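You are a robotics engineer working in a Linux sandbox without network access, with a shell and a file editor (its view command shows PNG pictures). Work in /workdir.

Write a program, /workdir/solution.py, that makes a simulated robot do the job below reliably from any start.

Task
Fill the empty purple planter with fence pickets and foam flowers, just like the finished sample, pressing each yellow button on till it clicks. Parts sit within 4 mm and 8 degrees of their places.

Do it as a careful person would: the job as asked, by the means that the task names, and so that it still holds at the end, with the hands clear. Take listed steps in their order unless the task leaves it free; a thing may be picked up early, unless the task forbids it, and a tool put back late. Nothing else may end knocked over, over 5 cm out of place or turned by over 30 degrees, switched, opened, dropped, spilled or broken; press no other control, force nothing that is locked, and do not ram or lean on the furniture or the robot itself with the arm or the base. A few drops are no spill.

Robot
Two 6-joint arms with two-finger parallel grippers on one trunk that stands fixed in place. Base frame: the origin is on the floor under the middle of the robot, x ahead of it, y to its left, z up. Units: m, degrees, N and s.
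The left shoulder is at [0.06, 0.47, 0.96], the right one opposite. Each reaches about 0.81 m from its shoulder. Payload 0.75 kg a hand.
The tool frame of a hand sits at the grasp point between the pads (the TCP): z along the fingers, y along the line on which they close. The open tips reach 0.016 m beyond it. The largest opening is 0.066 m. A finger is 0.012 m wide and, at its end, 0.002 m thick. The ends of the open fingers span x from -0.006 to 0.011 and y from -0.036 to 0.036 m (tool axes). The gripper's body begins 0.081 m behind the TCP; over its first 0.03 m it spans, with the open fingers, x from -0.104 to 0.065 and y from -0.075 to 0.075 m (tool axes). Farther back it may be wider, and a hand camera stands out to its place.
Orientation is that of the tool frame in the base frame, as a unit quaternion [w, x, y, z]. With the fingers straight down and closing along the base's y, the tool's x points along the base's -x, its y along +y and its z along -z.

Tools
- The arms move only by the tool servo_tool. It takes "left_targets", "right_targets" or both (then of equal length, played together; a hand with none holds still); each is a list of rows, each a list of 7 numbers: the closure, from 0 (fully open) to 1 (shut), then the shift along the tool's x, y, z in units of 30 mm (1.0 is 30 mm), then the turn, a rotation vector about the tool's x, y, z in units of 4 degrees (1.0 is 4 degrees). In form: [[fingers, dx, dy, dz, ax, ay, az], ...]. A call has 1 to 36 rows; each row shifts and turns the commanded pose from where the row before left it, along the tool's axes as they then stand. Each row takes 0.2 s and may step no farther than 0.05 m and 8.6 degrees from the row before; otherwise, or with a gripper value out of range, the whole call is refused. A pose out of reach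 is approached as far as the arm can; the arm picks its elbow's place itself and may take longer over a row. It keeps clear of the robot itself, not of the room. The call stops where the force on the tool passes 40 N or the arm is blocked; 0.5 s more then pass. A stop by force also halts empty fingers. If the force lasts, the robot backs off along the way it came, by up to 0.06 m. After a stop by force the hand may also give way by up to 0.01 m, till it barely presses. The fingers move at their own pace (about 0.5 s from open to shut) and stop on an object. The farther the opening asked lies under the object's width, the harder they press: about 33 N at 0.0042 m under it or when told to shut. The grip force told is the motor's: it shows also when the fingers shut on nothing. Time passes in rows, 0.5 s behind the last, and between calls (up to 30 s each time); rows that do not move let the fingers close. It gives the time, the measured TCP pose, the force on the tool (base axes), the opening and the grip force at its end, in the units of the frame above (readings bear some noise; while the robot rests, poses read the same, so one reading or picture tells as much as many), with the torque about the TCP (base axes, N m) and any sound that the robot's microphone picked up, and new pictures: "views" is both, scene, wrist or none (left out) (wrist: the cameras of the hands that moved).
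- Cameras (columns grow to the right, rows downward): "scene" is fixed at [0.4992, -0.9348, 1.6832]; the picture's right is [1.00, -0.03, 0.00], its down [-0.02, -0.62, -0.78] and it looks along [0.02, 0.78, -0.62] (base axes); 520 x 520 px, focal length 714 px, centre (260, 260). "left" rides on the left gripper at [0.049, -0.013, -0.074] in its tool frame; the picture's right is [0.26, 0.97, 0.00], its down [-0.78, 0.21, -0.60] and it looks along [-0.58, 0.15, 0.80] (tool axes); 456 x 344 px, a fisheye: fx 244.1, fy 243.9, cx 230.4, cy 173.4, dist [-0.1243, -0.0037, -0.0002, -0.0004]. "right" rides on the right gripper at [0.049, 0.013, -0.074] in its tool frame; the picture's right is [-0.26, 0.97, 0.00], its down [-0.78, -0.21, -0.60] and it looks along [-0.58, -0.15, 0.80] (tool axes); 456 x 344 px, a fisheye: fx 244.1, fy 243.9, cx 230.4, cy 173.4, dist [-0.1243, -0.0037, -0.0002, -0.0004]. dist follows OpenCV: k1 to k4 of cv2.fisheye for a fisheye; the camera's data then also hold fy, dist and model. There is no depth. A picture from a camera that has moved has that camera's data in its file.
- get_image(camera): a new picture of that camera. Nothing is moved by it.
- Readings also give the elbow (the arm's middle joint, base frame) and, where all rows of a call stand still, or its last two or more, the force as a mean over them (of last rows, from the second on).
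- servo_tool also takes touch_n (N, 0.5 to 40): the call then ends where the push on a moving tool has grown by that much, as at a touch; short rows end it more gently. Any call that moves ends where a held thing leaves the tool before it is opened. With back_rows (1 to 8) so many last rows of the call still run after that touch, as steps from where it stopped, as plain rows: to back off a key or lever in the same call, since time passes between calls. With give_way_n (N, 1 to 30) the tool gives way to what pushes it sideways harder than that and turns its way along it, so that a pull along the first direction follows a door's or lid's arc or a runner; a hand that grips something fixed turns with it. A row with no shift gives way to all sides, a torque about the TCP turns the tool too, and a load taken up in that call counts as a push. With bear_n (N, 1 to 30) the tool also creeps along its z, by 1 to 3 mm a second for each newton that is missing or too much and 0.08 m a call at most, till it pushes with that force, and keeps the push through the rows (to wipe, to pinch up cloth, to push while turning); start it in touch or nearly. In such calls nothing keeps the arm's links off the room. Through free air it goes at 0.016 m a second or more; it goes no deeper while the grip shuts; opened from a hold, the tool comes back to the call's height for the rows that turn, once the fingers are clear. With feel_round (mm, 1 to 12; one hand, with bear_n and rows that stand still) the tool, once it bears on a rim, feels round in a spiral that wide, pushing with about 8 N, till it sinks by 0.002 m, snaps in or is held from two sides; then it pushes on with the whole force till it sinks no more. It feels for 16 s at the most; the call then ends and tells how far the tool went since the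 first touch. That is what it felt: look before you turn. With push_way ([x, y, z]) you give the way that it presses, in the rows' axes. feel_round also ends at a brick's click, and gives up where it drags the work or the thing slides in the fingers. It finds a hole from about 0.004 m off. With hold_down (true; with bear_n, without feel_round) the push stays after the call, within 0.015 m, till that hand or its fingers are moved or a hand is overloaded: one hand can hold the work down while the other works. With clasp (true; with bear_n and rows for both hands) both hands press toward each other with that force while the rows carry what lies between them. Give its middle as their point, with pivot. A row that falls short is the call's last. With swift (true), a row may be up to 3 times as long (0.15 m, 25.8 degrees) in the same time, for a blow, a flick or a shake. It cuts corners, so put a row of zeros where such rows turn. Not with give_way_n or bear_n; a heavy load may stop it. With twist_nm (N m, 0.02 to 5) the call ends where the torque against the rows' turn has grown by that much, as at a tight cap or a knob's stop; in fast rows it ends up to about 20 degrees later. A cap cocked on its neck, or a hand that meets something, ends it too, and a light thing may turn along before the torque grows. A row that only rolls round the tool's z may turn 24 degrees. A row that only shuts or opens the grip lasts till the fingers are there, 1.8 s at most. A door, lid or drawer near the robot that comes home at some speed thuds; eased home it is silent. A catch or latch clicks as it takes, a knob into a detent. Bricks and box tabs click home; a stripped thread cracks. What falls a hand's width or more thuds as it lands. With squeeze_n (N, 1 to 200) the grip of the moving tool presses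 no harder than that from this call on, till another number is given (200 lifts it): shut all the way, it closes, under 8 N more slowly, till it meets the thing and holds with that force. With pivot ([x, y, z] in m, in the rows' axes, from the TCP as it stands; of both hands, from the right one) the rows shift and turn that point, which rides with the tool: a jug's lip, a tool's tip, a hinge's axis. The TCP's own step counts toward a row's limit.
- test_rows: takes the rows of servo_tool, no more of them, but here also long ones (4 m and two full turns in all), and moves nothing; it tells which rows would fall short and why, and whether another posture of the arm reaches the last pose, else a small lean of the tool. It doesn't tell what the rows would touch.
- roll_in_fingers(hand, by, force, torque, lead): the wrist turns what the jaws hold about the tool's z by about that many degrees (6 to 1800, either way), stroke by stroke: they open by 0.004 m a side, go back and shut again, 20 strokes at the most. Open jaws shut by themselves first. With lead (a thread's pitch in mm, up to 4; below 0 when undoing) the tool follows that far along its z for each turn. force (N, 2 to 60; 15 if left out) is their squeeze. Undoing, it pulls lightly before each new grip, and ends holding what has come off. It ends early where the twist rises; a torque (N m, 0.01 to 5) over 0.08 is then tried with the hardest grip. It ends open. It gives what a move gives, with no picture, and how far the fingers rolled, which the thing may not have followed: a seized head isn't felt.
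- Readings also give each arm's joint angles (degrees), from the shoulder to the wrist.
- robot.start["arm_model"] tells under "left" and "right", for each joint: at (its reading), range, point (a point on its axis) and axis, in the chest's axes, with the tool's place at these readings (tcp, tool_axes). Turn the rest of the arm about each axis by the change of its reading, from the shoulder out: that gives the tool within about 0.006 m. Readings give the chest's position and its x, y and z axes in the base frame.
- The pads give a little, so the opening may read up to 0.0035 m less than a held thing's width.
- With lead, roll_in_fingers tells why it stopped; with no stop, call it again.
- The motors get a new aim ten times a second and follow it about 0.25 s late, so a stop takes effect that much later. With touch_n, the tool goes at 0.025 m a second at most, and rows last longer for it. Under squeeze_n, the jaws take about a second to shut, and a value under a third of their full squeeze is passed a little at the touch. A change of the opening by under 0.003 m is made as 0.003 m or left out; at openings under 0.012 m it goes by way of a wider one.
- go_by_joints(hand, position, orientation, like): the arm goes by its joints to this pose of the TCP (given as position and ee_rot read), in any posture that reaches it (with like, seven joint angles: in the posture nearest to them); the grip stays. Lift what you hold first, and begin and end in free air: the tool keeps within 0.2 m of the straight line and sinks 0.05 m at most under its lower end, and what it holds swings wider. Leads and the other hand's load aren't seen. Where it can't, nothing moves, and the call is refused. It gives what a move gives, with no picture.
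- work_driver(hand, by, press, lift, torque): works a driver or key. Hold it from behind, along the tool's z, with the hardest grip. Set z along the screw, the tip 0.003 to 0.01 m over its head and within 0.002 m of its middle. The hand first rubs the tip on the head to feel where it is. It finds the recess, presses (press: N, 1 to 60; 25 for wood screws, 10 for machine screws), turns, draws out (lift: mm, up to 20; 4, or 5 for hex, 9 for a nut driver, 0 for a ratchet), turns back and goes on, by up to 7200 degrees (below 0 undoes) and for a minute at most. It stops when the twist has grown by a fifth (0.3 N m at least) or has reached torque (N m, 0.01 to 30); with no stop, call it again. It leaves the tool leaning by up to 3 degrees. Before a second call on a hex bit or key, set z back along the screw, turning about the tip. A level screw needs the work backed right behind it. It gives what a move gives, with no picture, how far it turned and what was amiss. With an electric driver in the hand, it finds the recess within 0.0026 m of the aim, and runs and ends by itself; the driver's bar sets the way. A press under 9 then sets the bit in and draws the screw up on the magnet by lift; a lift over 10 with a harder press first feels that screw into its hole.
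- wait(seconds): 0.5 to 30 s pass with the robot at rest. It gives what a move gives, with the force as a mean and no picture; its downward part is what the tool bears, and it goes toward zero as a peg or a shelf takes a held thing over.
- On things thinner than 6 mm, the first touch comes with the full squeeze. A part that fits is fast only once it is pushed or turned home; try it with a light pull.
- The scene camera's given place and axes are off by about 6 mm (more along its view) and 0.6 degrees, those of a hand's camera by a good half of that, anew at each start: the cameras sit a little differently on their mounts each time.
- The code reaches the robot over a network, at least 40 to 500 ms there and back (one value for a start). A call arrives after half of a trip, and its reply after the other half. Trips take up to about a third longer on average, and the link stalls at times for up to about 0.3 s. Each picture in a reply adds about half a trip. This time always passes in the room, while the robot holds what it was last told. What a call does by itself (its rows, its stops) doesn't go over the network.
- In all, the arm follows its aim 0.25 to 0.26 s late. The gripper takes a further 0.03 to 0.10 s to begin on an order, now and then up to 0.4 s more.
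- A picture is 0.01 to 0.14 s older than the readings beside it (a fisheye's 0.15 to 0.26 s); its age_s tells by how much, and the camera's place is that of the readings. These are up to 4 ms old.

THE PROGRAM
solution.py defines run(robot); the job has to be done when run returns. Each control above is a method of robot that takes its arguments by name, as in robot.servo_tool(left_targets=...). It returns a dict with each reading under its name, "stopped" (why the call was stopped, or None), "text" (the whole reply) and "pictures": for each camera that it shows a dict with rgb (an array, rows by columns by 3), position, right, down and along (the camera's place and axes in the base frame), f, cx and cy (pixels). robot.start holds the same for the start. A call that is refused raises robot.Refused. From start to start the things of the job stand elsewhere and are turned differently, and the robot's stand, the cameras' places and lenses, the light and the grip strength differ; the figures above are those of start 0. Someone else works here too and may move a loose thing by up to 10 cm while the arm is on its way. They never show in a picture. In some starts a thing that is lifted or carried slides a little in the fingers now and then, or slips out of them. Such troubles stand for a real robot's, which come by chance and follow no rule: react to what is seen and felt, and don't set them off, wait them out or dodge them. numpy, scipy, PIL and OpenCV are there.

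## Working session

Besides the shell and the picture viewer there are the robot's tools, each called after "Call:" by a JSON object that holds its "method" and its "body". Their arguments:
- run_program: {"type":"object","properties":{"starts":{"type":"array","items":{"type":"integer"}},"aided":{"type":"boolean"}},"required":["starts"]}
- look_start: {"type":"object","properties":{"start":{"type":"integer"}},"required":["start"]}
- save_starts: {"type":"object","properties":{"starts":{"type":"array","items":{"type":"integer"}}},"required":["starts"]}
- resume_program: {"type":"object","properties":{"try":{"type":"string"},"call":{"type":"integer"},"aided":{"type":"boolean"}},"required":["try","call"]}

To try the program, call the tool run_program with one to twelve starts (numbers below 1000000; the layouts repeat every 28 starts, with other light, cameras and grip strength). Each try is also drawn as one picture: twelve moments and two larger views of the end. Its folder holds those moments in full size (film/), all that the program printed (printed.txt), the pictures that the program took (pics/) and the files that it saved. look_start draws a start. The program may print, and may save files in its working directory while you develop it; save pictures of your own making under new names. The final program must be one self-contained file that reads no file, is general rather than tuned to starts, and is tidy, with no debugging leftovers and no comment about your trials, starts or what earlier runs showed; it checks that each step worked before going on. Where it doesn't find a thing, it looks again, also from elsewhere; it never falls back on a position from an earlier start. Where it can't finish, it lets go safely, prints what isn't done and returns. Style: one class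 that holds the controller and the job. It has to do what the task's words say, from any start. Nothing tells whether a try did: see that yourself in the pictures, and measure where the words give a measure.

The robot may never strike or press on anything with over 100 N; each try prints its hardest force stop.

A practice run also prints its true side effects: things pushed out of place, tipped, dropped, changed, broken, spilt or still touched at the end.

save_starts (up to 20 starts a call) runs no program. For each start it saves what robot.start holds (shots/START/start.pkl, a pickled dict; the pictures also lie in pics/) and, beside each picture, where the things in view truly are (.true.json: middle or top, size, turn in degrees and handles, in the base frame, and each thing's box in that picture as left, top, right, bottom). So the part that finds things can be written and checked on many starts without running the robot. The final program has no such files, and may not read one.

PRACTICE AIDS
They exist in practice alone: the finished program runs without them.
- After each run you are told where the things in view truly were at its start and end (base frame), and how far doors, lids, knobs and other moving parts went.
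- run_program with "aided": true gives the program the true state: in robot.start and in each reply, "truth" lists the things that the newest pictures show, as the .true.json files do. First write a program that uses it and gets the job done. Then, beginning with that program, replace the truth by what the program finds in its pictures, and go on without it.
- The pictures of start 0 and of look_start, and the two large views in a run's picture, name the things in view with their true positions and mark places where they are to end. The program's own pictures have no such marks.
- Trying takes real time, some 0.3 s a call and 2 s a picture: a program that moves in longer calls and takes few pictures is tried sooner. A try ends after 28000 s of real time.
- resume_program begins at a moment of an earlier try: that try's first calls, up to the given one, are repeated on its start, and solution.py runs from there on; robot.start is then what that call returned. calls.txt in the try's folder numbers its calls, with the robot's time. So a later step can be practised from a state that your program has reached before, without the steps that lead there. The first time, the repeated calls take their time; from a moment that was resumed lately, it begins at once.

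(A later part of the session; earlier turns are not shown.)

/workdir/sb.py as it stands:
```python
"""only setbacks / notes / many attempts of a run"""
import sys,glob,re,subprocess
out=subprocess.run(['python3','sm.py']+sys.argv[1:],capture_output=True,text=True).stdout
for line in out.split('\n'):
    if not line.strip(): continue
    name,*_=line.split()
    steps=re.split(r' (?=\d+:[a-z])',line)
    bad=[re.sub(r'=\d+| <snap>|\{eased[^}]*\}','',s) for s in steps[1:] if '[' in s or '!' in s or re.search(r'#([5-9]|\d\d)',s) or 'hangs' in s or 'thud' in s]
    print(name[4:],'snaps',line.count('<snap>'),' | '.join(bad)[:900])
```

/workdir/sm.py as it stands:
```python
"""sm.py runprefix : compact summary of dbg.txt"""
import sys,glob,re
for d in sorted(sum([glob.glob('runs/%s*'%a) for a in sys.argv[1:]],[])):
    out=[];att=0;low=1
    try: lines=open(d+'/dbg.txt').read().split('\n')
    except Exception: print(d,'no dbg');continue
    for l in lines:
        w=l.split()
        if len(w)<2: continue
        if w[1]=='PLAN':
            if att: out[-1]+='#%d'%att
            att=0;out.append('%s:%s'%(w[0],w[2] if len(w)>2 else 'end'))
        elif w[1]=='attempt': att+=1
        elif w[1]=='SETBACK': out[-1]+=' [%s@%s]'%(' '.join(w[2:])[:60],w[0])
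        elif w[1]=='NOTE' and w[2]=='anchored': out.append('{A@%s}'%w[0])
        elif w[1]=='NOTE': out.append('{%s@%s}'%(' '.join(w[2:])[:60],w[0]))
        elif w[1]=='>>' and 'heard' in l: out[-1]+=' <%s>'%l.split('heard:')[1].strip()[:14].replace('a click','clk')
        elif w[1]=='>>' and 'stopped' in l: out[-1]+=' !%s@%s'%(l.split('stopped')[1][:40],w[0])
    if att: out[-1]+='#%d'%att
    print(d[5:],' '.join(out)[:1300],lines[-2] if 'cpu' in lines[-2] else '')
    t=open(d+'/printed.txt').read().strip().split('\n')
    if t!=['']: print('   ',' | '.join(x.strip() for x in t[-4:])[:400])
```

Call:
{"method": "run_program", "body": {"starts": [282,283,284,285,286,287,288,289,290,294,295,297], "aided": true}}

```text
start 282: the program ran to its end; ended at 1073 s after 800 calls; force stops 0; side effects: none; picture: runs/042_start282/film.png
truly, at the start (base frame, m): doll planter middle [0.429, 0.113, 0.778], turned -96.0 degrees; short fence picket middle [0.457, -0.16, 0.816], turned -82.0 degrees; tall fence picket middle [0.463, -0.204, 0.828], turned -82.0 degrees; tall fence picket middle [0.445, -0.071, 0.828], turned -82.0 degrees; short fence picket middle [0.451, -0.115, 0.816], turned -82.0 degrees; medium flower stem middle [0.416, -0.143, 0.81], turned -82.0 degrees; foam blossom middle [0.306, -0.044, 0.764], turned 141.0 degrees; tall flower stem middle [0.423, -0.197, 0.823], turned -82.0 degrees; foam blossom middle [0.328, 0.057, 0.764], turned 37.0 degrees; short flower stem middle [0.409, -0.088, 0.799], turned -82.0 degrees; foam blossom middle [0.311, 0.218, 0.764], turned -103.0 degrees; flower button middle [0.509, 0.129, 0.766], turned 16.0 degrees; flower button middle [0.305, 0.114, 0.766], turned -161.0 degrees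; flower button middle [0.265, 0.127, 0.766], turned 43.0 degrees; stick holder middle [0.438, -0.14, 0.771], turned -82.0 degrees; glue gun trigger middle [0.594, -0.063, 0.775], slid to -0.0 (shut 0.0, open 0.01)
truly, at the end (base frame, m): doll planter middle [0.429, 0.113, 0.778], turned -96.0 degrees; short fence picket middle [0.459, 0.178, 0.822], turned -96.0 degrees; tall fence picket middle [0.452, 0.088, 0.834], turned -96.0 degrees; tall fence picket middle [0.456, 0.132, 0.834], turned -96.0 degrees; short fence picket middle [0.444, 0.043, 0.822], turned -96.0 degrees; medium flower stem middle [0.422, 0.168, 0.819], turned -98.0 degrees; foam blossom middle [0.422, 0.168, 0.856], turned 143.0 degrees; tall flower stem middle [0.417, 0.114, 0.832], turned 40.0 degrees; foam blossom middle [0.417, 0.114, 0.881], turned 85.0 degrees; foam blossom middle [0.411, 0.059, 0.834], turned -155.0 degrees; flower button middle [0.417, 0.114, 0.891], turned 116.0 degrees; flower button middle [0.422, 0.168, 0.866], turned -136.0 degrees; flower button middle [0.412, 0.059, 0.844], turned -173.0 degrees; sample planter middle [0.429, 0.408, 0.829], turned -106.0 degrees; foam strip middle [0.583, 0.52, 0.761], turned -95.0 degrees; foam strip middle [0.579, 0.465, 0.761], turned -91.0 degrees
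truly, parts that move: glue gun trigger slides from 0 (shut) to 10 (open) mm: -0 at the start, -0 to -0 on the way, -0 at the end; punch lever turns from 0 (shut) to 20 (open) degrees: -0 at the start, -0 to -0 on the way, -0 at the end; punch ram slides from 0 (shut) to 22 (open) mm: 22 at the start, 22 to 22 on the way, 22 at the end; punch catch drawer slides from 0 (shut) to 62 (open) mm: 0 at the start, 0 to 0 on the way, 0 at the end

start 283: the program ran to its end; ended at 1039 s after 835 calls; force stops 0; side effects: none; picture: runs/042_start283/film.png
truly, at the start (base frame, m): doll planter middle [0.452, 0.106, 0.778], turned -80.0 degrees; short fence picket middle [0.475, -0.171, 0.816], turned -89.0 degrees; tall fence picket middle [0.475, -0.216, 0.828], turned -89.0 degrees; tall fence picket middle [0.473, -0.081, 0.828], turned -89.0 degrees; short fence picket middle [0.475, -0.126, 0.816], turned -89.0 degrees; medium flower stem middle [0.436, -0.149, 0.81], turned -89.0 degrees; foam blossom middle [0.335, -0.12, 0.764], turned 158.0 degrees; tall flower stem middle [0.437, -0.204, 0.823], turned -89.0 degrees; foam blossom middle [0.284, 0.059, 0.764], turned -63.0 degrees; short flower stem middle [0.435, -0.094, 0.799], turned -89.0 degrees; foam blossom middle [0.319, 0.279, 0.764], turned 146.0 degrees; flower button middle [0.32, 0.133, 0.766], turned 55.0 degrees; flower button middle [0.368, 0.058, 0.766], turned 13.0 degrees; flower button middle [0.351, 0.173, 0.766], turned -59.0 degrees; stick holder middle [0.458, -0.148, 0.771], turned -89.0 degrees; sample planter middle [0.447, 0.338, 0.829], turned -83.0 degrees
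truly, at the end (base frame, m): doll planter middle [0.451, 0.105, 0.778], turned -81.0 degrees; short fence picket middle [0.485, 0.042, 0.822], turned -81.0 degrees; tall fence picket middle [0.478, 0.086, 0.834], turned -81.0 degrees; tall fence picket middle [0.472, 0.13, 0.834], turned -81.0 degrees; short fence picket middle [0.465, 0.175, 0.822], turned -81.0 degrees; medium flower stem middle [0.431, 0.158, 0.819], turned -6.0 degrees; foam blossom middle [0.43, 0.158, 0.856], turned -142.0 degrees; tall flower stem middle [0.439, 0.103, 0.832], turned -24.0 degrees; foam blossom middle [0.438, 0.103, 0.881], turned -22.0 degrees; short flower stem middle [0.448, 0.049, 0.808], turned -50.0 degrees; foam blossom middle [0.447, 0.05, 0.834], turned 98.0 degrees; flower button middle [0.439, 0.103, 0.891], turned 63.0 degrees; flower button middle [0.448, 0.049, 0.844], turned 52.0 degrees; flower button middle [0.431, 0.158, 0.866], turned -126.0 degrees; sample planter middle [0.447, 0.338, 0.829], turned -83.0 degrees; foam strip middle [0.583, 0.52, 0.761], turned -95.0 degrees
truly, parts that move: glue gun trigger slides from 0 (shut) to 10 (open) mm: -0 at the start, -0 to -0 on the way, -0 at the end; punch lever turns from 0 (shut) to 20 (open) degrees: -0 at the start, -0 to -0 on the way, -0 at the end; punch catch drawer slides from 0 (shut) to 62 (open) mm: 0 at the start, 0 to 0 on the way, 0 at the end; punch ram slides from 0 (shut) to 22 (open) mm: 22 at the start, 22 to 22 on the way, 22 at the end; right desk drawer slides from 0 (shut) to 320 (open) mm: 0 at the start, 0 to 0 on the way, 0 at the end

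start 284: the program ran to its end; ended at 968 s after 696 calls; force stops 0; side effects: none; picture: runs/042_start284/film.png
truly, at the start (base frame, m): doll planter middle [0.386, 0.08, 0.778], turned -95.0 degrees; short fence picket middle [0.481, -0.157, 0.816], turned -83.0 degrees; tall fence picket middle [0.485, -0.202, 0.828], turned -83.0 degrees; tall fence picket middle [0.469, -0.068, 0.828], turned -83.0 degrees; short fence picket middle [0.475, -0.113, 0.816], turned -83.0 degrees; medium flower stem middle [0.439, -0.14, 0.81], turned -83.0 degrees; foam blossom middle [0.281, 0.08, 0.764], turned 162.0 degrees; tall flower stem middle [0.446, -0.194, 0.823], turned -83.0 degrees; foam blossom middle [0.438, 0.245, 0.764], turned 155.0 degrees; short flower stem middle [0.433, -0.085, 0.799], turned -83.0 degrees; foam blossom middle [0.239, 0.204, 0.764], turned 71.0 degrees; flower button middle [0.311, -0.043, 0.766], turned -44.0 degrees; flower button middle [0.499, 0.181, 0.766], turned 103.0 degrees; flower button middle [0.371, -0.066, 0.766], turned 89.0 degrees; punch lever middle [0.617, 0.235, 0.847], turned to -0.0 degrees (shut 0.0, open 20.0); sample planter middle [0.437, 0.4, 0.829], turned -97.0 degrees
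truly, at the end (base frame, m): doll planter middle [0.386, 0.081, 0.778], turned -95.0 degrees; short fence picket middle [0.403, 0.011, 0.822], turned -95.0 degrees; tall fence picket middle [0.411, 0.101, 0.835], turned 85.0 degrees; tall fence picket middle [0.406, 0.056, 0.834], turned -95.0 degrees; short fence picket middle [0.416, 0.146, 0.822], turned -95.0 degrees; medium flower stem middle [0.378, 0.136, 0.819], turned -20.0 degrees; foam blossom middle [0.378, 0.135, 0.856], turned -155.0 degrees; tall flower stem middle [0.375, 0.082, 0.832], turned -35.0 degrees; foam blossom middle [0.374, 0.082, 0.881], turned -35.0 degrees; foam blossom middle [0.368, 0.027, 0.834], turned -94.0 degrees; flower button middle [0.378, 0.136, 0.866], turned -94.0 degrees; flower button middle [0.375, 0.082, 0.891], turned -114.0 degrees; sample planter middle [0.437, 0.4, 0.829], turned -97.0 degrees; foam strip middle [0.583, 0.52, 0.761], turned -95.0 degrees; foam strip middle [0.579, 0.465, 0.761], turned -91.0 degrees; foam strip middle [0.575, 0.41, 0.761], turned -87.0 degrees
truly, parts that move: punch lever turns from 0 (shut) to 20 (open) degrees: -0 at the start, -0 to -0 on the way, -0 at the end; glue gun trigger slides from 0 (shut) to 10 (open) mm: -0 at the start, -0 to -0 on the way, -0 at the end; punch catch drawer slides from 0 (shut) to 62 (open) mm: 0 at the start, 0 to 0 on the way, 0 at the end; punch ram slides from 0 (shut) to 22 (open) mm: 22 at the start, 22 to 22 on the way, 22 at the end; glue gun switch slides from 0 (shut) to 9 (open) mm: 0 at the start, 0 to 0 on the way, 0 at the end; right desk drawer slides from 0 (shut) to 320 (open) mm: 0 at the start, 0 to 0 on the way, 0 at the end

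start 285: the program ran to its end; ended at 975 s after 805 calls; force stops 0; side effects: none; picture: runs/042_start285/film.png
truly, at the start (base frame, m): doll planter middle [0.455, 0.091, 0.778], turned -79.0 degrees; short fence picket middle [0.472, -0.154, 0.816], turned -84.0 degrees; tall fence picket middle [0.476, -0.198, 0.828], turned -84.0 degrees; tall fence picket middle [0.463, -0.064, 0.828], turned -84.0 degrees; short fence picket middle [0.468, -0.109, 0.816], turned -84.0 degrees; medium flower stem middle [0.432, -0.135, 0.81], turned -84.0 degrees; foam blossom middle [0.357, -0.077, 0.764], turned 126.0 degrees; tall flower stem middle [0.437, -0.19, 0.823], turned -84.0 degrees; foam blossom middle [0.298, 0.172, 0.764], turned -95.0 degrees; short flower stem middle [0.426, -0.08, 0.799], turned -84.0 degrees; foam blossom middle [0.309, 0.054, 0.764], turned 48.0 degrees; flower button middle [0.326, -0.213, 0.766], turned -28.0 degrees; flower button middle [0.271, -0.097, 0.766], turned 149.0 degrees; flower button middle [0.374, 0.131, 0.766], turned 155.0 degrees; stick holder middle [0.453, -0.133, 0.771], turned -84.0 degrees; glue gun trigger middle [0.594, -0.063, 0.775], slid to -0.0 (shut 0.0, open 0.01)
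truly, at the end (base frame, m): doll planter middle [0.454, 0.091, 0.778], turned -78.0 degrees; short fence picket middle [0.492, 0.03, 0.822], turned -78.0 degrees; tall fence picket middle [0.481, 0.073, 0.834], turned -78.0 degrees; tall fence picket middle [0.472, 0.117, 0.834], turned -78.0 degrees; short fence picket middle [0.464, 0.162, 0.822], turned -78.0 degrees; medium flower stem middle [0.431, 0.142, 0.819], turned -33.0 degrees; foam blossom middle [0.432, 0.142, 0.856], turned 162.0 degrees; tall flower stem middle [0.442, 0.088, 0.832], turned -20.0 degrees; foam blossom middle [0.443, 0.088, 0.881], turned -20.0 degrees; short flower stem middle [0.453, 0.034, 0.808], turned -64.0 degrees; foam blossom middle [0.453, 0.033, 0.834], turned -78.0 degrees; flower button middle [0.453, 0.034, 0.844], turned 59.0 degrees; flower button middle [0.442, 0.088, 0.891], turned -141.0 degrees; flower button middle [0.431, 0.142, 0.866], turned 106.0 degrees; sample planter middle [0.365, 0.381, 0.829], turned -104.0 degrees; foam strip middle [0.583, 0.52, 0.761], turned -95.0 degrees
truly, parts that move: glue gun trigger slides from 0 (shut) to 10 (open) mm: -0 at the start, -0 to -0 on the way, -0 at the end; punch lever turns from 0 (shut) to 20 (open) degrees: -0 at the start, -0 to -0 on the way, -0 at the end; punch catch drawer slides from 0 (shut) to 62 (open) mm: 0 at the start, 0 to 0 on the way, 0 at the end; punch ram slides from 0 (shut) to 22 (open) mm: 22 at the start, 22 to 22 on the way, 22 at the end

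start 286: the program ran to its end; ended at 1480 s after 1391 calls; force stops 0; side effects: none; picture: runs/042_start286/film.png
truly, at the start (base frame, m): doll planter middle [0.495, 0.176, 0.778], turned 91.0 degrees; short fence picket middle [0.526, -0.114, 0.816], turned -95.0 degrees; tall fence picket middle [0.521, -0.159, 0.828], turned -95.0 degrees; tall fence picket middle [0.532, -0.024, 0.828], turned -95.0 degrees; short fence picket middle [0.529, -0.069, 0.816], turned -95.0 degrees; medium flower stem middle [0.489, -0.088, 0.81], turned -95.0 degrees; foam blossom middle [0.415, -0.086, 0.764], turned -176.0 degrees; tall flower stem middle [0.484, -0.143, 0.823], turned -95.0 degrees; foam blossom middle [0.328, 0.319, 0.764], turned -89.0 degrees; short flower stem middle [0.493, -0.033, 0.799], turned -95.0 degrees; foam blossom middle [0.374, 0.145, 0.764], turned -44.0 degrees; flower button middle [0.319, 0.041, 0.766], turned 50.0 degrees; flower button middle [0.418, 0.19, 0.766], turned 72.0 degrees; flower button middle [0.337, -0.048, 0.766], turned -168.0 degrees; sample planter middle [0.441, 0.409, 0.829], turned -99.0 degrees; punch lever middle [0.667, 0.285, 0.847], turned to -0.0 degrees (shut 0.0, open 20.0)
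truly, at the end (base frame, m): doll planter middle [0.495, 0.176, 0.778], turned 91.0 degrees; short fence picket middle [0.468, 0.243, 0.822], turned -88.0 degrees; tall fence picket middle [0.471, 0.153, 0.834], turned -88.0 degrees; tall fence picket middle [0.47, 0.198, 0.834], turned -89.0 degrees; short fence picket middle [0.472, 0.108, 0.822], turned -90.0 degrees; medium flower stem middle [0.508, 0.121, 0.819], turned -119.0 degrees; foam blossom middle [0.507, 0.121, 0.856], turned -150.0 degrees; tall flower stem middle [0.507, 0.177, 0.832], turned -11.0 degrees; foam blossom middle [0.508, 0.177, 0.881], turned -23.0 degrees; foam blossom middle [0.506, 0.231, 0.834], turned 32.0 degrees; flower button middle [0.506, 0.231, 0.844], turned 113.0 degrees; flower button middle [0.507, 0.177, 0.891], turned 5.0 degrees; flower button middle [0.508, 0.121, 0.866], turned -123.0 degrees; sample planter middle [0.441, 0.409, 0.829], turned -99.0 degrees; foam strip middle [0.629, 0.515, 0.761], turned -91.0 degrees; foam strip middle [0.633, 0.57, 0.761], turned -95.0 degrees
truly, parts that move: punch lever turns from 0 (shut) to 20 (open) degrees: -0 at the start, -0 to -0 on the way, -0 at the end; glue gun trigger slides from 0 (shut) to 10 (open) mm: -0 at the start, -0 to -0 on the way, -0 at the end; punch ram slides from 0 (shut) to 22 (open) mm: 22 at the start, 22 to 22 on the way, 22 at the end; punch catch drawer slides from 0 (shut) to 62 (open) mm: 0 at the start, 0 to 0 on the way, 0 at the end; right desk drawer slides from 0 (shut) to 320 (open) mm: 0 at the start, 0 to 0 on the way, 0 at the end

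start 287: the program ran to its end; ended at 1138 s after 830 calls; force stops 0; side effects: none; picture: runs/042_start287/film.png
truly, at the start (base frame, m): doll planter middle [0.476, 0.083, 0.778], turned -96.0 degrees; short fence picket middle [0.485, -0.18, 0.816], turned -89.0 degrees; tall fence picket middle [0.485, -0.225, 0.828], turned -89.0 degrees; tall fence picket middle [0.483, -0.09, 0.828], turned -89.0 degrees; short fence picket middle [0.484, -0.135, 0.816], turned -89.0 degrees; medium flower stem middle [0.446, -0.158, 0.81], turned -89.0 degrees; foam blossom middle [0.366, -0.035, 0.764], turned 55.0 degrees; tall flower stem middle [0.447, -0.213, 0.823], turned -89.0 degrees; foam blossom middle [0.381, 0.149, 0.764], turned 179.0 degrees; short flower stem middle [0.445, -0.103, 0.799], turned -89.0 degrees; foam blossom middle [0.307, 0.2, 0.764], turned 112.0 degrees; flower button middle [0.304, 0.066, 0.766], turned 142.0 degrees; flower button middle [0.372, -0.12, 0.766], turned 124.0 degrees; flower button middle [0.359, -0.208, 0.766], turned 86.0 degrees; stick holder middle [0.468, -0.158, 0.771], turned -89.0 degrees; sample planter middle [0.399, 0.385, 0.829], turned -73.0 degrees
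truly, at the end (base frame, m): doll planter middle [0.475, 0.082, 0.778], turned -96.0 degrees; short fence picket middle [0.49, 0.012, 0.822], turned -96.0 degrees; tall fence picket middle [0.496, 0.057, 0.834], turned -96.0 degrees; tall fence picket middle [0.5, 0.102, 0.834], turned -96.0 degrees; short fence picket middle [0.505, 0.146, 0.822], turned -96.0 degrees; foam blossom middle [0.468, 0.138, 0.856], turned 84.0 degrees; foam blossom middle [0.461, 0.083, 0.881], turned 144.0 degrees; foam blossom middle [0.456, 0.029, 0.834], turned -96.0 degrees; flower button middle [0.469, 0.138, 0.866], turned -163.0 degrees; flower button middle [0.462, 0.083, 0.891], turned 135.0 degrees; sample planter middle [0.399, 0.385, 0.829], turned -73.0 degrees; foam strip middle [0.583, 0.52, 0.761], turned -95.0 degrees; foam strip middle [0.579, 0.465, 0.761], turned -91.0 degrees; foam strip middle [0.575, 0.41, 0.761], turned -87.0 degrees; middle right desk drawer middle [0.421, 0.599, 0.649], slid to 0.0 (shut 0.0, open 0.32)
truly, parts that move: glue gun trigger slides from 0 (shut) to 10 (open) mm: -0 at the start, -0 to -0 on the way, -0 at the end; punch lever turns from 0 (shut) to 20 (open) degrees: -0 at the start, -0 to -0 on the way, -0 at the end; glue gun switch slides from 0 (shut) to 9 (open) mm: 0 at the start, 0 to 0 on the way, 0 at the end; punch ram slides from 0 (shut) to 22 (open) mm: 22 at the start, 22 to 22 on the way, 22 at the end; punch catch drawer slides from 0 (shut) to 62 (open) mm: 0 at the start, 0 to 0 on the way, 0 at the end; right desk drawer slides from 0 (shut) to 320 (open) mm: 0 at the start, 0 to 0 on the way, 0 at the end; middle right desk drawer slides from 0 (shut) to 320 (open) mm: 0 at the start, 0 to 0 on the way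, 0 at the end

start 288: the program ran to its end; ended at 1233 s after 814 calls; force stops 0; side effects: none; picture: runs/042_start288/film.png
truly, at the start (base frame, m): doll planter middle [0.453, 0.09, 0.778], turned -96.0 degrees; short fence picket middle [0.488, -0.153, 0.816], turned -90.0 degrees; tall fence picket middle [0.487, -0.198, 0.828], turned -90.0 degrees; tall fence picket middle [0.487, -0.063, 0.828], turned -90.0 degrees; short fence picket middle [0.488, -0.108, 0.816], turned -90.0 degrees; medium flower stem middle [0.449, -0.131, 0.81], turned -90.0 degrees; foam blossom middle [0.383, -0.064, 0.764], turned 137.0 degrees; tall flower stem middle [0.449, -0.186, 0.823], turned -90.0 degrees; foam blossom middle [0.287, 0.085, 0.764], turned -50.0 degrees; short flower stem middle [0.449, -0.076, 0.799], turned -90.0 degrees; foam blossom middle [0.289, 0.239, 0.764], turned 29.0 degrees; flower button middle [0.289, 0.01, 0.766], turned -51.0 degrees; flower button middle [0.284, -0.132, 0.766], turned -155.0 degrees; flower button middle [0.294, -0.035, 0.766], turned 147.0 degrees; stick holder middle [0.471, -0.131, 0.771], turned -90.0 degrees; sample planter middle [0.405, 0.299, 0.829], turned -76.0 degrees
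truly, at the end (base frame, m): doll planter middle [0.453, 0.09, 0.778], turned -96.0 degrees; short fence picket middle [0.468, 0.021, 0.822], turned -96.0 degrees; tall fence picket middle [0.476, 0.065, 0.834], turned -96.0 degrees; tall fence picket middle [0.482, 0.11, 0.834], turned -96.0 degrees; short fence picket middle [0.484, 0.155, 0.822], turned -96.0 degrees; medium flower stem middle [0.446, 0.146, 0.819], turned 8.0 degrees; foam blossom middle [0.447, 0.146, 0.856], turned -158.0 degrees; tall flower stem middle [0.441, 0.092, 0.832], turned -22.0 degrees; foam blossom middle [0.441, 0.092, 0.881], turned -36.0 degrees; short flower stem middle [0.435, 0.037, 0.808], turned -52.0 degrees; foam blossom middle [0.434, 0.038, 0.834], turned 85.0 degrees; flower button middle [0.446, 0.146, 0.866], turned -45.0 degrees; flower button middle [0.441, 0.092, 0.891], turned -104.0 degrees; flower button middle [0.435, 0.037, 0.844], turned -129.0 degrees; sample planter middle [0.405, 0.299, 0.829], turned -76.0 degrees; foam strip middle [0.579, 0.465, 0.761], turned -91.0 degrees
truly, parts that move: glue gun trigger slides from 0 (shut) to 10 (open) mm: -0 at the start, -0 to -0 on the way, -0 at the end; punch lever turns from 0 (shut) to 20 (open) degrees: -0 at the start, -0 to -0 on the way, -0 at the end; punch ram slides from 0 (shut) to 22 (open) mm: 22 at the start, 22 to 22 on the way, 22 at the end; punch catch drawer slides from 0 (shut) to 62 (open) mm: 0 at the start, 0 to 0 on the way, 0 at the end; right desk drawer slides from 0 (shut) to 320 (open) mm: 0 at the start, 0 to 0 on the way, 0 at the end

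start 289: the program ran to its end; ended at 1202 s after 929 calls; force stops 0; side effects: none; picture: runs/042_start289/film.png
truly, at the start (base frame, m): doll planter middle [0.451, 0.14, 0.778], turned 88.0 degrees; short fence picket middle [0.452, -0.153, 0.816], turned -77.0 degrees; tall fence picket middle [0.462, -0.197, 0.828], turned -77.0 degrees; tall fence picket middle [0.431, -0.065, 0.828], turned -77.0 degrees; short fence picket middle [0.442, -0.109, 0.816], turned -77.0 degrees; medium flower stem middle [0.409, -0.14, 0.81], turned -77.0 degrees; foam blossom middle [0.271, 0.111, 0.764], turned -47.0 degrees; tall flower stem middle [0.422, -0.193, 0.823], turned -77.0 degrees; foam blossom middle [0.344, 0.152, 0.764], turned -43.0 degrees; short flower stem middle [0.397, -0.086, 0.799], turned -77.0 degrees; foam blossom middle [0.281, 0.293, 0.764], turned -149.0 degrees; flower button middle [0.336, 0.011, 0.766], turned -43.0 degrees; flower button middle [0.301, -0.085, 0.766], turned 43.0 degrees; flower button middle [0.333, -0.174, 0.766], turned -33.0 degrees; sample planter middle [0.417, 0.381, 0.829], turned -107.0 degrees; punch lever middle [0.617, 0.235, 0.847], turned to -0.0 degrees (shut 0.0, open 20.0)
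truly, at the end (base frame, m): doll planter middle [0.451, 0.14, 0.778], turned 88.0 degrees; short fence picket middle [0.425, 0.073, 0.822], turned -92.0 degrees; tall fence picket middle [0.429, 0.163, 0.834], turned -92.0 degrees; tall fence picket middle [0.424, 0.118, 0.834], turned -92.0 degrees; short fence picket middle [0.43, 0.208, 0.822], turned -91.0 degrees; medium flower stem middle [0.462, 0.084, 0.819], turned -17.0 degrees; foam blossom middle [0.461, 0.084, 0.856], turned -92.0 degrees; tall flower stem middle [0.463, 0.139, 0.832], turned -16.0 degrees; foam blossom middle [0.463, 0.139, 0.881], turned 89.0 degrees; short flower stem middle [0.465, 0.194, 0.808], turned -33.0 degrees; foam blossom middle [0.466, 0.194, 0.834], turned -152.0 degrees; flower button middle [0.466, 0.194, 0.844], turned 36.0 degrees; flower button middle [0.463, 0.139, 0.891], turned 62.0 degrees; flower button middle [0.462, 0.084, 0.866], turned -112.0 degrees; sample planter middle [0.417, 0.381, 0.829], turned -107.0 degrees; foam strip middle [0.583, 0.52, 0.761], turned -95.0 degrees
truly, parts that move: punch lever turns from 0 (shut) to 20 (open) degrees: -0 at the start, -0 to -0 on the way, -0 at the end; glue gun trigger slides from 0 (shut) to 10 (open) mm: -0 at the start, -0 to -0 on the way, -0 at the end; punch ram slides from 0 (shut) to 22 (open) mm: 22 at the start, 22 to 22 on the way, 22 at the end; punch catch drawer slides from 0 (shut) to 62 (open) mm: 0 at the start, 0 to 0 on the way, 0 at the end; right desk drawer slides from 0 (shut) to 320 (open) mm: 0 at the start, 0 to 0 on the way, 0 at the end

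start 290: the program ran to its end; ended at 1047 s after 812 calls; force stops 0; side effects: none; picture: runs/042_start290/film.png
truly, at the start (base frame, m): doll planter middle [0.473, 0.145, 0.778], turned 74.0 degrees; short fence picket middle [0.49, -0.123, 0.816], turned -109.0 degrees; tall fence picket middle [0.475, -0.166, 0.828], turned -109.0 degrees; tall fence picket middle [0.518, -0.038, 0.828], turned -109.0 degrees; short fence picket middle [0.505, -0.081, 0.816], turned -109.0 degrees; medium flower stem middle [0.461, -0.09, 0.81], turned -109.0 degrees; foam blossom middle [0.347, -0.109, 0.764], turned -91.0 degrees; tall flower stem middle [0.443, -0.142, 0.823], turned -109.0 degrees; foam blossom middle [0.353, 0.164, 0.764], turned -11.0 degrees; short flower stem middle [0.478, -0.037, 0.799], turned -109.0 degrees; foam blossom middle [0.343, 0.295, 0.764], turned -20.0 degrees; flower button middle [0.386, -0.033, 0.766], turned -19.0 degrees; flower button middle [0.32, 0.057, 0.766], turned -18.0 degrees; flower button middle [0.364, 0.041, 0.766], turned 119.0 degrees; stick holder middle [0.481, -0.097, 0.771], turned -109.0 degrees; sample planter middle [0.455, 0.399, 0.829], turned -73.0 degrees
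truly, at the end (base frame, m): doll planter middle [0.473, 0.145, 0.778], turned 74.0 degrees; short fence picket middle [0.431, 0.086, 0.822], turned -106.0 degrees; tall fence picket middle [0.443, 0.13, 0.834], turned -106.0 degrees; tall fence picket middle [0.455, 0.173, 0.834], turned -106.0 degrees; short fence picket middle [0.47, 0.216, 0.822], turned -106.0 degrees; medium flower stem middle [0.469, 0.089, 0.819], turned -140.0 degrees; foam blossom middle [0.469, 0.088, 0.856], turned 14.0 degrees; tall flower stem middle [0.484, 0.141, 0.832], turned -52.0 degrees; foam blossom middle [0.484, 0.141, 0.881], turned 72.0 degrees; foam blossom middle [0.5, 0.195, 0.834], turned 15.0 degrees; flower button middle [0.469, 0.089, 0.866], turned 24.0 degrees; flower button middle [0.499, 0.195, 0.844], turned 25.0 degrees; flower button middle [0.484, 0.141, 0.891], turned -171.0 degrees; sample planter middle [0.455, 0.399, 0.829], turned -73.0 degrees; foam strip middle [0.629, 0.515, 0.761], turned -91.0 degrees; foam strip middle [0.633, 0.57, 0.761], turned -95.0 degrees
truly, parts that move: glue gun trigger slides from 0 (shut) to 10 (open) mm: -0 at the start, -0 to -0 on the way, -0 at the end; punch lever turns from 0 (shut) to 20 (open) degrees: -0 at the start, -0 to -0 on the way, -0 at the end; punch ram slides from 0 (shut) to 22 (open) mm: 22 at the start, 22 to 22 on the way, 22 at the end; punch catch drawer slides from 0 (shut) to 62 (open) mm: 0 at the start, 0 to 0 on the way, 0 at the end; right desk drawer slides from 0 (shut) to 320 (open) mm: 0 at the start, 0 to 0 on the way, 0 at the end; glue gun switch slides from 0 (shut) to 9 (open) mm: 0 at the start, 0 to 0 on the way, 0 at the end

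start 294: the program ran to its end; ended at 1516 s after 866 calls; force stops 0; side effects: none; picture: runs/042_start294/film.png
truly, at the start (base frame, m): doll planter middle [0.517, 0.178, 0.778], turned -82.0 degrees; short fence picket middle [0.53, -0.121, 0.816], turned -90.0 degrees; tall fence picket middle [0.529, -0.166, 0.828], turned -90.0 degrees; tall fence picket middle [0.529, -0.031, 0.828], turned -90.0 degrees; short fence picket middle [0.53, -0.076, 0.816], turned -90.0 degrees; medium flower stem middle [0.491, -0.098, 0.81], turned -90.0 degrees; foam blossom middle [0.352, 0.149, 0.764], turned 134.0 degrees; tall flower stem middle [0.491, -0.153, 0.823], turned -90.0 degrees; foam blossom middle [0.338, 0.271, 0.764], turned 80.0 degrees; short flower stem middle [0.491, -0.043, 0.799], turned -90.0 degrees; foam blossom middle [0.418, 0.236, 0.764], turned -83.0 degrees; flower button middle [0.346, -0.081, 0.766], turned 40.0 degrees; flower button middle [0.427, -0.126, 0.766], turned -152.0 degrees; flower button middle [0.427, 0.083, 0.766], turned 86.0 degrees; sample planter middle [0.437, 0.436, 0.829], turned -71.0 degrees; punch lever middle [0.667, 0.285, 0.847], turned to -0.0 degrees (shut 0.0, open 20.0)
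truly, at the end (base frame, m): doll planter middle [0.517, 0.178, 0.778], turned -82.0 degrees; short fence picket middle [0.548, 0.114, 0.822], turned -82.0 degrees; tall fence picket middle [0.538, 0.203, 0.834], turned -82.0 degrees; tall fence picket middle [0.541, 0.159, 0.834], turned -82.0 degrees; short fence picket middle [0.53, 0.248, 0.822], turned -82.0 degrees; medium flower stem middle [0.497, 0.231, 0.819], turned -116.0 degrees; foam blossom middle [0.497, 0.23, 0.856], turned 38.0 degrees; tall flower stem middle [0.505, 0.176, 0.832], turned -13.0 degrees; foam blossom middle [0.504, 0.176, 0.881], turned 101.0 degrees; short flower stem middle [0.512, 0.121, 0.808], turned -67.0 degrees; foam blossom middle [0.511, 0.121, 0.834], turned -83.0 degrees; flower button middle [0.512, 0.121, 0.844], turned 109.0 degrees; flower button middle [0.505, 0.176, 0.891], turned 177.0 degrees; flower button middle [0.497, 0.231, 0.866], turned -148.0 degrees; sample planter middle [0.437, 0.436, 0.829], turned -71.0 degrees; foam strip middle [0.629, 0.515, 0.761], turned -91.0 degrees
truly, parts that move: punch lever turns from 0 (shut) to 20 (open) degrees: -0 at the start, -0 to -0 on the way, -0 at the end; glue gun trigger slides from 0 (shut) to 10 (open) mm: -0 at the start, -0 to -0 on the way, -0 at the end; punch ram slides from 0 (shut) to 22 (open) mm: 22 at the start, 22 to 22 on the way, 22 at the end; right desk drawer slides from 0 (shut) to 320 (open) mm: 0 at the start, 0 to 0 on the way, 0 at the end; punch catch drawer slides from 0 (shut) to 62 (open) mm: 0 at the start, 0 to 0 on the way, 0 at the end; glue gun switch slides from 0 (shut) to 9 (open) mm: 0 at the start, 0 to 0 on the way, 0 at the end

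start 295: the program ran to its end; ended at 1052 s after 751 calls; force stops 0; side effects: none; picture: runs/042_start295/film.png
truly, at the start (base frame, m): doll planter middle [0.51, 0.032, 0.778], turned -74.0 degrees; short fence picket middle [0.501, -0.226, 0.816], turned -85.0 degrees; tall fence picket middle [0.504, -0.271, 0.828], turned -85.0 degrees; tall fence picket middle [0.493, -0.137, 0.828], turned -85.0 degrees; short fence picket middle [0.497, -0.181, 0.816], turned -85.0 degrees; medium flower stem middle [0.46, -0.207, 0.81], turned -85.0 degrees; foam blossom middle [0.346, 0.023, 0.764], turned -3.0 degrees; tall flower stem middle [0.465, -0.262, 0.823], turned -85.0 degrees; foam blossom middle [0.4, 0.153, 0.764], turned 29.0 degrees; short flower stem middle [0.456, -0.152, 0.799], turned -85.0 degrees; foam blossom middle [0.327, 0.134, 0.764], turned -16.0 degrees; flower button middle [0.594, -0.28, 0.766], turned 23.0 degrees; flower button middle [0.484, 0.179, 0.766], turned -10.0 degrees; flower button middle [0.325, -0.227, 0.766], turned -137.0 degrees; sample planter middle [0.46, 0.319, 0.829], turned -66.0 degrees; glue dish middle [0.62, 0.055, 0.771], turned -90.0 degrees
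truly, at the end (base frame, m): doll planter middle [0.509, 0.031, 0.778], turned -75.0 degrees; short fence picket middle [0.515, 0.103, 0.822], turned -75.0 degrees; tall fence picket middle [0.538, 0.016, 0.834], turned -74.0 degrees; tall fence picket middle [0.527, 0.059, 0.834], turned -75.0 degrees; short fence picket middle [0.55, -0.027, 0.822], turned -75.0 degrees; medium flower stem middle [0.484, 0.081, 0.819], turned -30.0 degrees; foam blossom middle [0.484, 0.081, 0.856], turned 44.0 degrees; tall flower stem middle [0.498, 0.028, 0.832], turned -110.0 degrees; foam blossom middle [0.498, 0.028, 0.881], turned -15.0 degrees; foam blossom middle [0.512, -0.024, 0.834], turned -75.0 degrees; flower button middle [0.498, 0.028, 0.891], turned 113.0 degrees; flower button middle [0.484, 0.081, 0.866], turned -27.0 degrees; flower button middle [0.512, -0.025, 0.844], turned -80.0 degrees; sample planter middle [0.46, 0.319, 0.829], turned -66.0 degrees; foam strip middle [0.633, 0.47, 0.761], turned -95.0 degrees
truly, parts that move: glue gun trigger slides from 0 (shut) to 10 (open) mm: -0 at the start, -0 to -0 on the way, -0 at the end; punch lever turns from 0 (shut) to 20 (open) degrees: -0 at the start, -0 to -0 on the way, -0 at the end; glue gun switch slides from 0 (shut) to 9 (open) mm: 0 at the start, 0 to 0 on the way, 0 at the end; punch ram slides from 0 (shut) to 22 (open) mm: 22 at the start, 22 to 22 on the way, 22 at the end; punch catch drawer slides from 0 (shut) to 62 (open) mm: 0 at the start, 0 to 0 on the way, 0 at the end; right desk drawer slides from 0 (shut) to 320 (open) mm: 0 at the start, 0 to 0 on the way, 0 at the end

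start 297: the program ran to its end; ended at 1018 s after 616 calls; force stops 0; side effects: none; picture: runs/042_start297/film.png
truly, at the start (base frame, m): doll planter middle [0.481, 0.077, 0.778], turned 112.0 degrees; short fence picket middle [0.515, -0.192, 0.816], turned -89.0 degrees; tall fence picket middle [0.514, -0.237, 0.828], turned -89.0 degrees; tall fence picket middle [0.513, -0.102, 0.828], turned -89.0 degrees; short fence picket middle [0.514, -0.147, 0.816], turned -89.0 degrees; medium flower stem middle [0.475, -0.17, 0.81], turned -89.0 degrees; foam blossom middle [0.374, 0.094, 0.764], turned 88.0 degrees; tall flower stem middle [0.476, -0.225, 0.823], turned -89.0 degrees; foam blossom middle [0.342, 0.024, 0.764], turned 76.0 degrees; short flower stem middle [0.475, -0.115, 0.799], turned -89.0 degrees; foam blossom middle [0.339, 0.159, 0.764], turned 56.0 degrees; flower button middle [0.613, -0.255, 0.766], turned 127.0 degrees; flower button middle [0.32, -0.154, 0.766], turned -21.0 degrees; flower button middle [0.328, -0.233, 0.766], turned 31.0 degrees; stick holder middle [0.497, -0.17, 0.771], turned -89.0 degrees; sample planter middle [0.412, 0.349, 0.829], turned -117.0 degrees
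truly, at the end (base frame, m): doll planter middle [0.48, 0.076, 0.778], turned 112.0 degrees; short fence picket middle [0.433, 0.13, 0.822], turned -68.0 degrees; tall fence picket middle [0.466, 0.046, 0.834], turned -68.0 degrees; tall fence picket middle [0.449, 0.088, 0.834], turned -68.0 degrees; short fence picket middle [0.482, 0.005, 0.822], turned -68.0 degrees; medium flower stem middle [0.512, 0.03, 0.819], turned -23.0 degrees; foam blossom middle [0.512, 0.03, 0.856], turned 52.0 degrees; tall flower stem middle [0.49, 0.081, 0.832], turned -23.0 degrees; foam blossom middle [0.49, 0.08, 0.881], turned 110.0 degrees; short flower stem middle [0.47, 0.131, 0.808], turned -38.0 degrees; foam blossom middle [0.47, 0.132, 0.834], turned 111.0 degrees; flower button middle [0.512, 0.03, 0.866], turned -150.0 degrees; flower button middle [0.47, 0.131, 0.844], turned 30.0 degrees; flower button middle [0.49, 0.081, 0.891], turned 143.0 degrees; sample planter middle [0.412, 0.349, 0.829], turned -117.0 degrees; foam strip middle [0.633, 0.47, 0.761], turned -95.0 degrees
truly, parts that move: glue gun trigger slides from 0 (shut) to 10 (open) mm: -0 at the start, -0 to -0 on the way, -0 at the end; punch lever turns from 0 (shut) to 20 (open) degrees: -0 at the start, -0 to -0 on the way, -0 at the end; punch catch drawer slides from 0 (shut) to 62 (open) mm: 0 at the start, 0 to 0 on the way, 0 at the end; punch ram slides from 0 (shut) to 22 (open) mm: 22 at the start, 22 to 22 on the way, 22 at the end; right desk drawer slides from 0 (shut) to 320 (open) mm: 0 at the start, 0 to 0 on the way, 0 at the end; glue gun switch slides from 0 (shut) to 9 (open) mm: 0 at the start, 0 to 0 on the way, 0 at the end
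```

```bash
cd /workdir && python3 sb.py 042 | head -150; wc -l src/*.py
```

```text
start282 snaps 3 
start283 snaps 3 567:spi+67:R48/20 #6
start284 snaps 3 
start285 snaps 3 
start286 snaps 3 739:spi+67:L56/20 [the short picket doesn't go in@1124]#25 | 1157:spi+67:L64/20  [the hand has no room@1177]#2
start287 snaps 3 73:mst-55:R48/8 {hangs on@102} #1 | 151:spi-67:R48/20>p+67#6
start288 snaps 3 764:spi+67:R42/20#7
start289 snaps 3 
start290 snaps 3 579:pbl-55:L25/42 [the pink blossom is not where it should be@588] | 670:tpi-22:L56/20#5
start294 snaps 3 629:rbl+55:L10/42 [the red blossom is not where it should be@642] | 895:spi+67:L48/20 [the fingers don't get to the short picket@927] | 1193:rbl+55:L42/42 ! in row 6 (left hand): the held thing le@1223 [the red blossom is not where it should be@1223]
start295 snaps 3 571:rbl+55:R25/42 ! in row 4 (right hand): the held thing l@597 [the red blossom is not where it should be@597]
start297 snaps 3 
   749 src/00_head.py
   268 src/10_class.py
   212 src/20_motion.py
   277 src/30_see.py
   184 src/40_plan.py
   547 src/50_skills.py
    86 src/99_run.py
  2323 total
```

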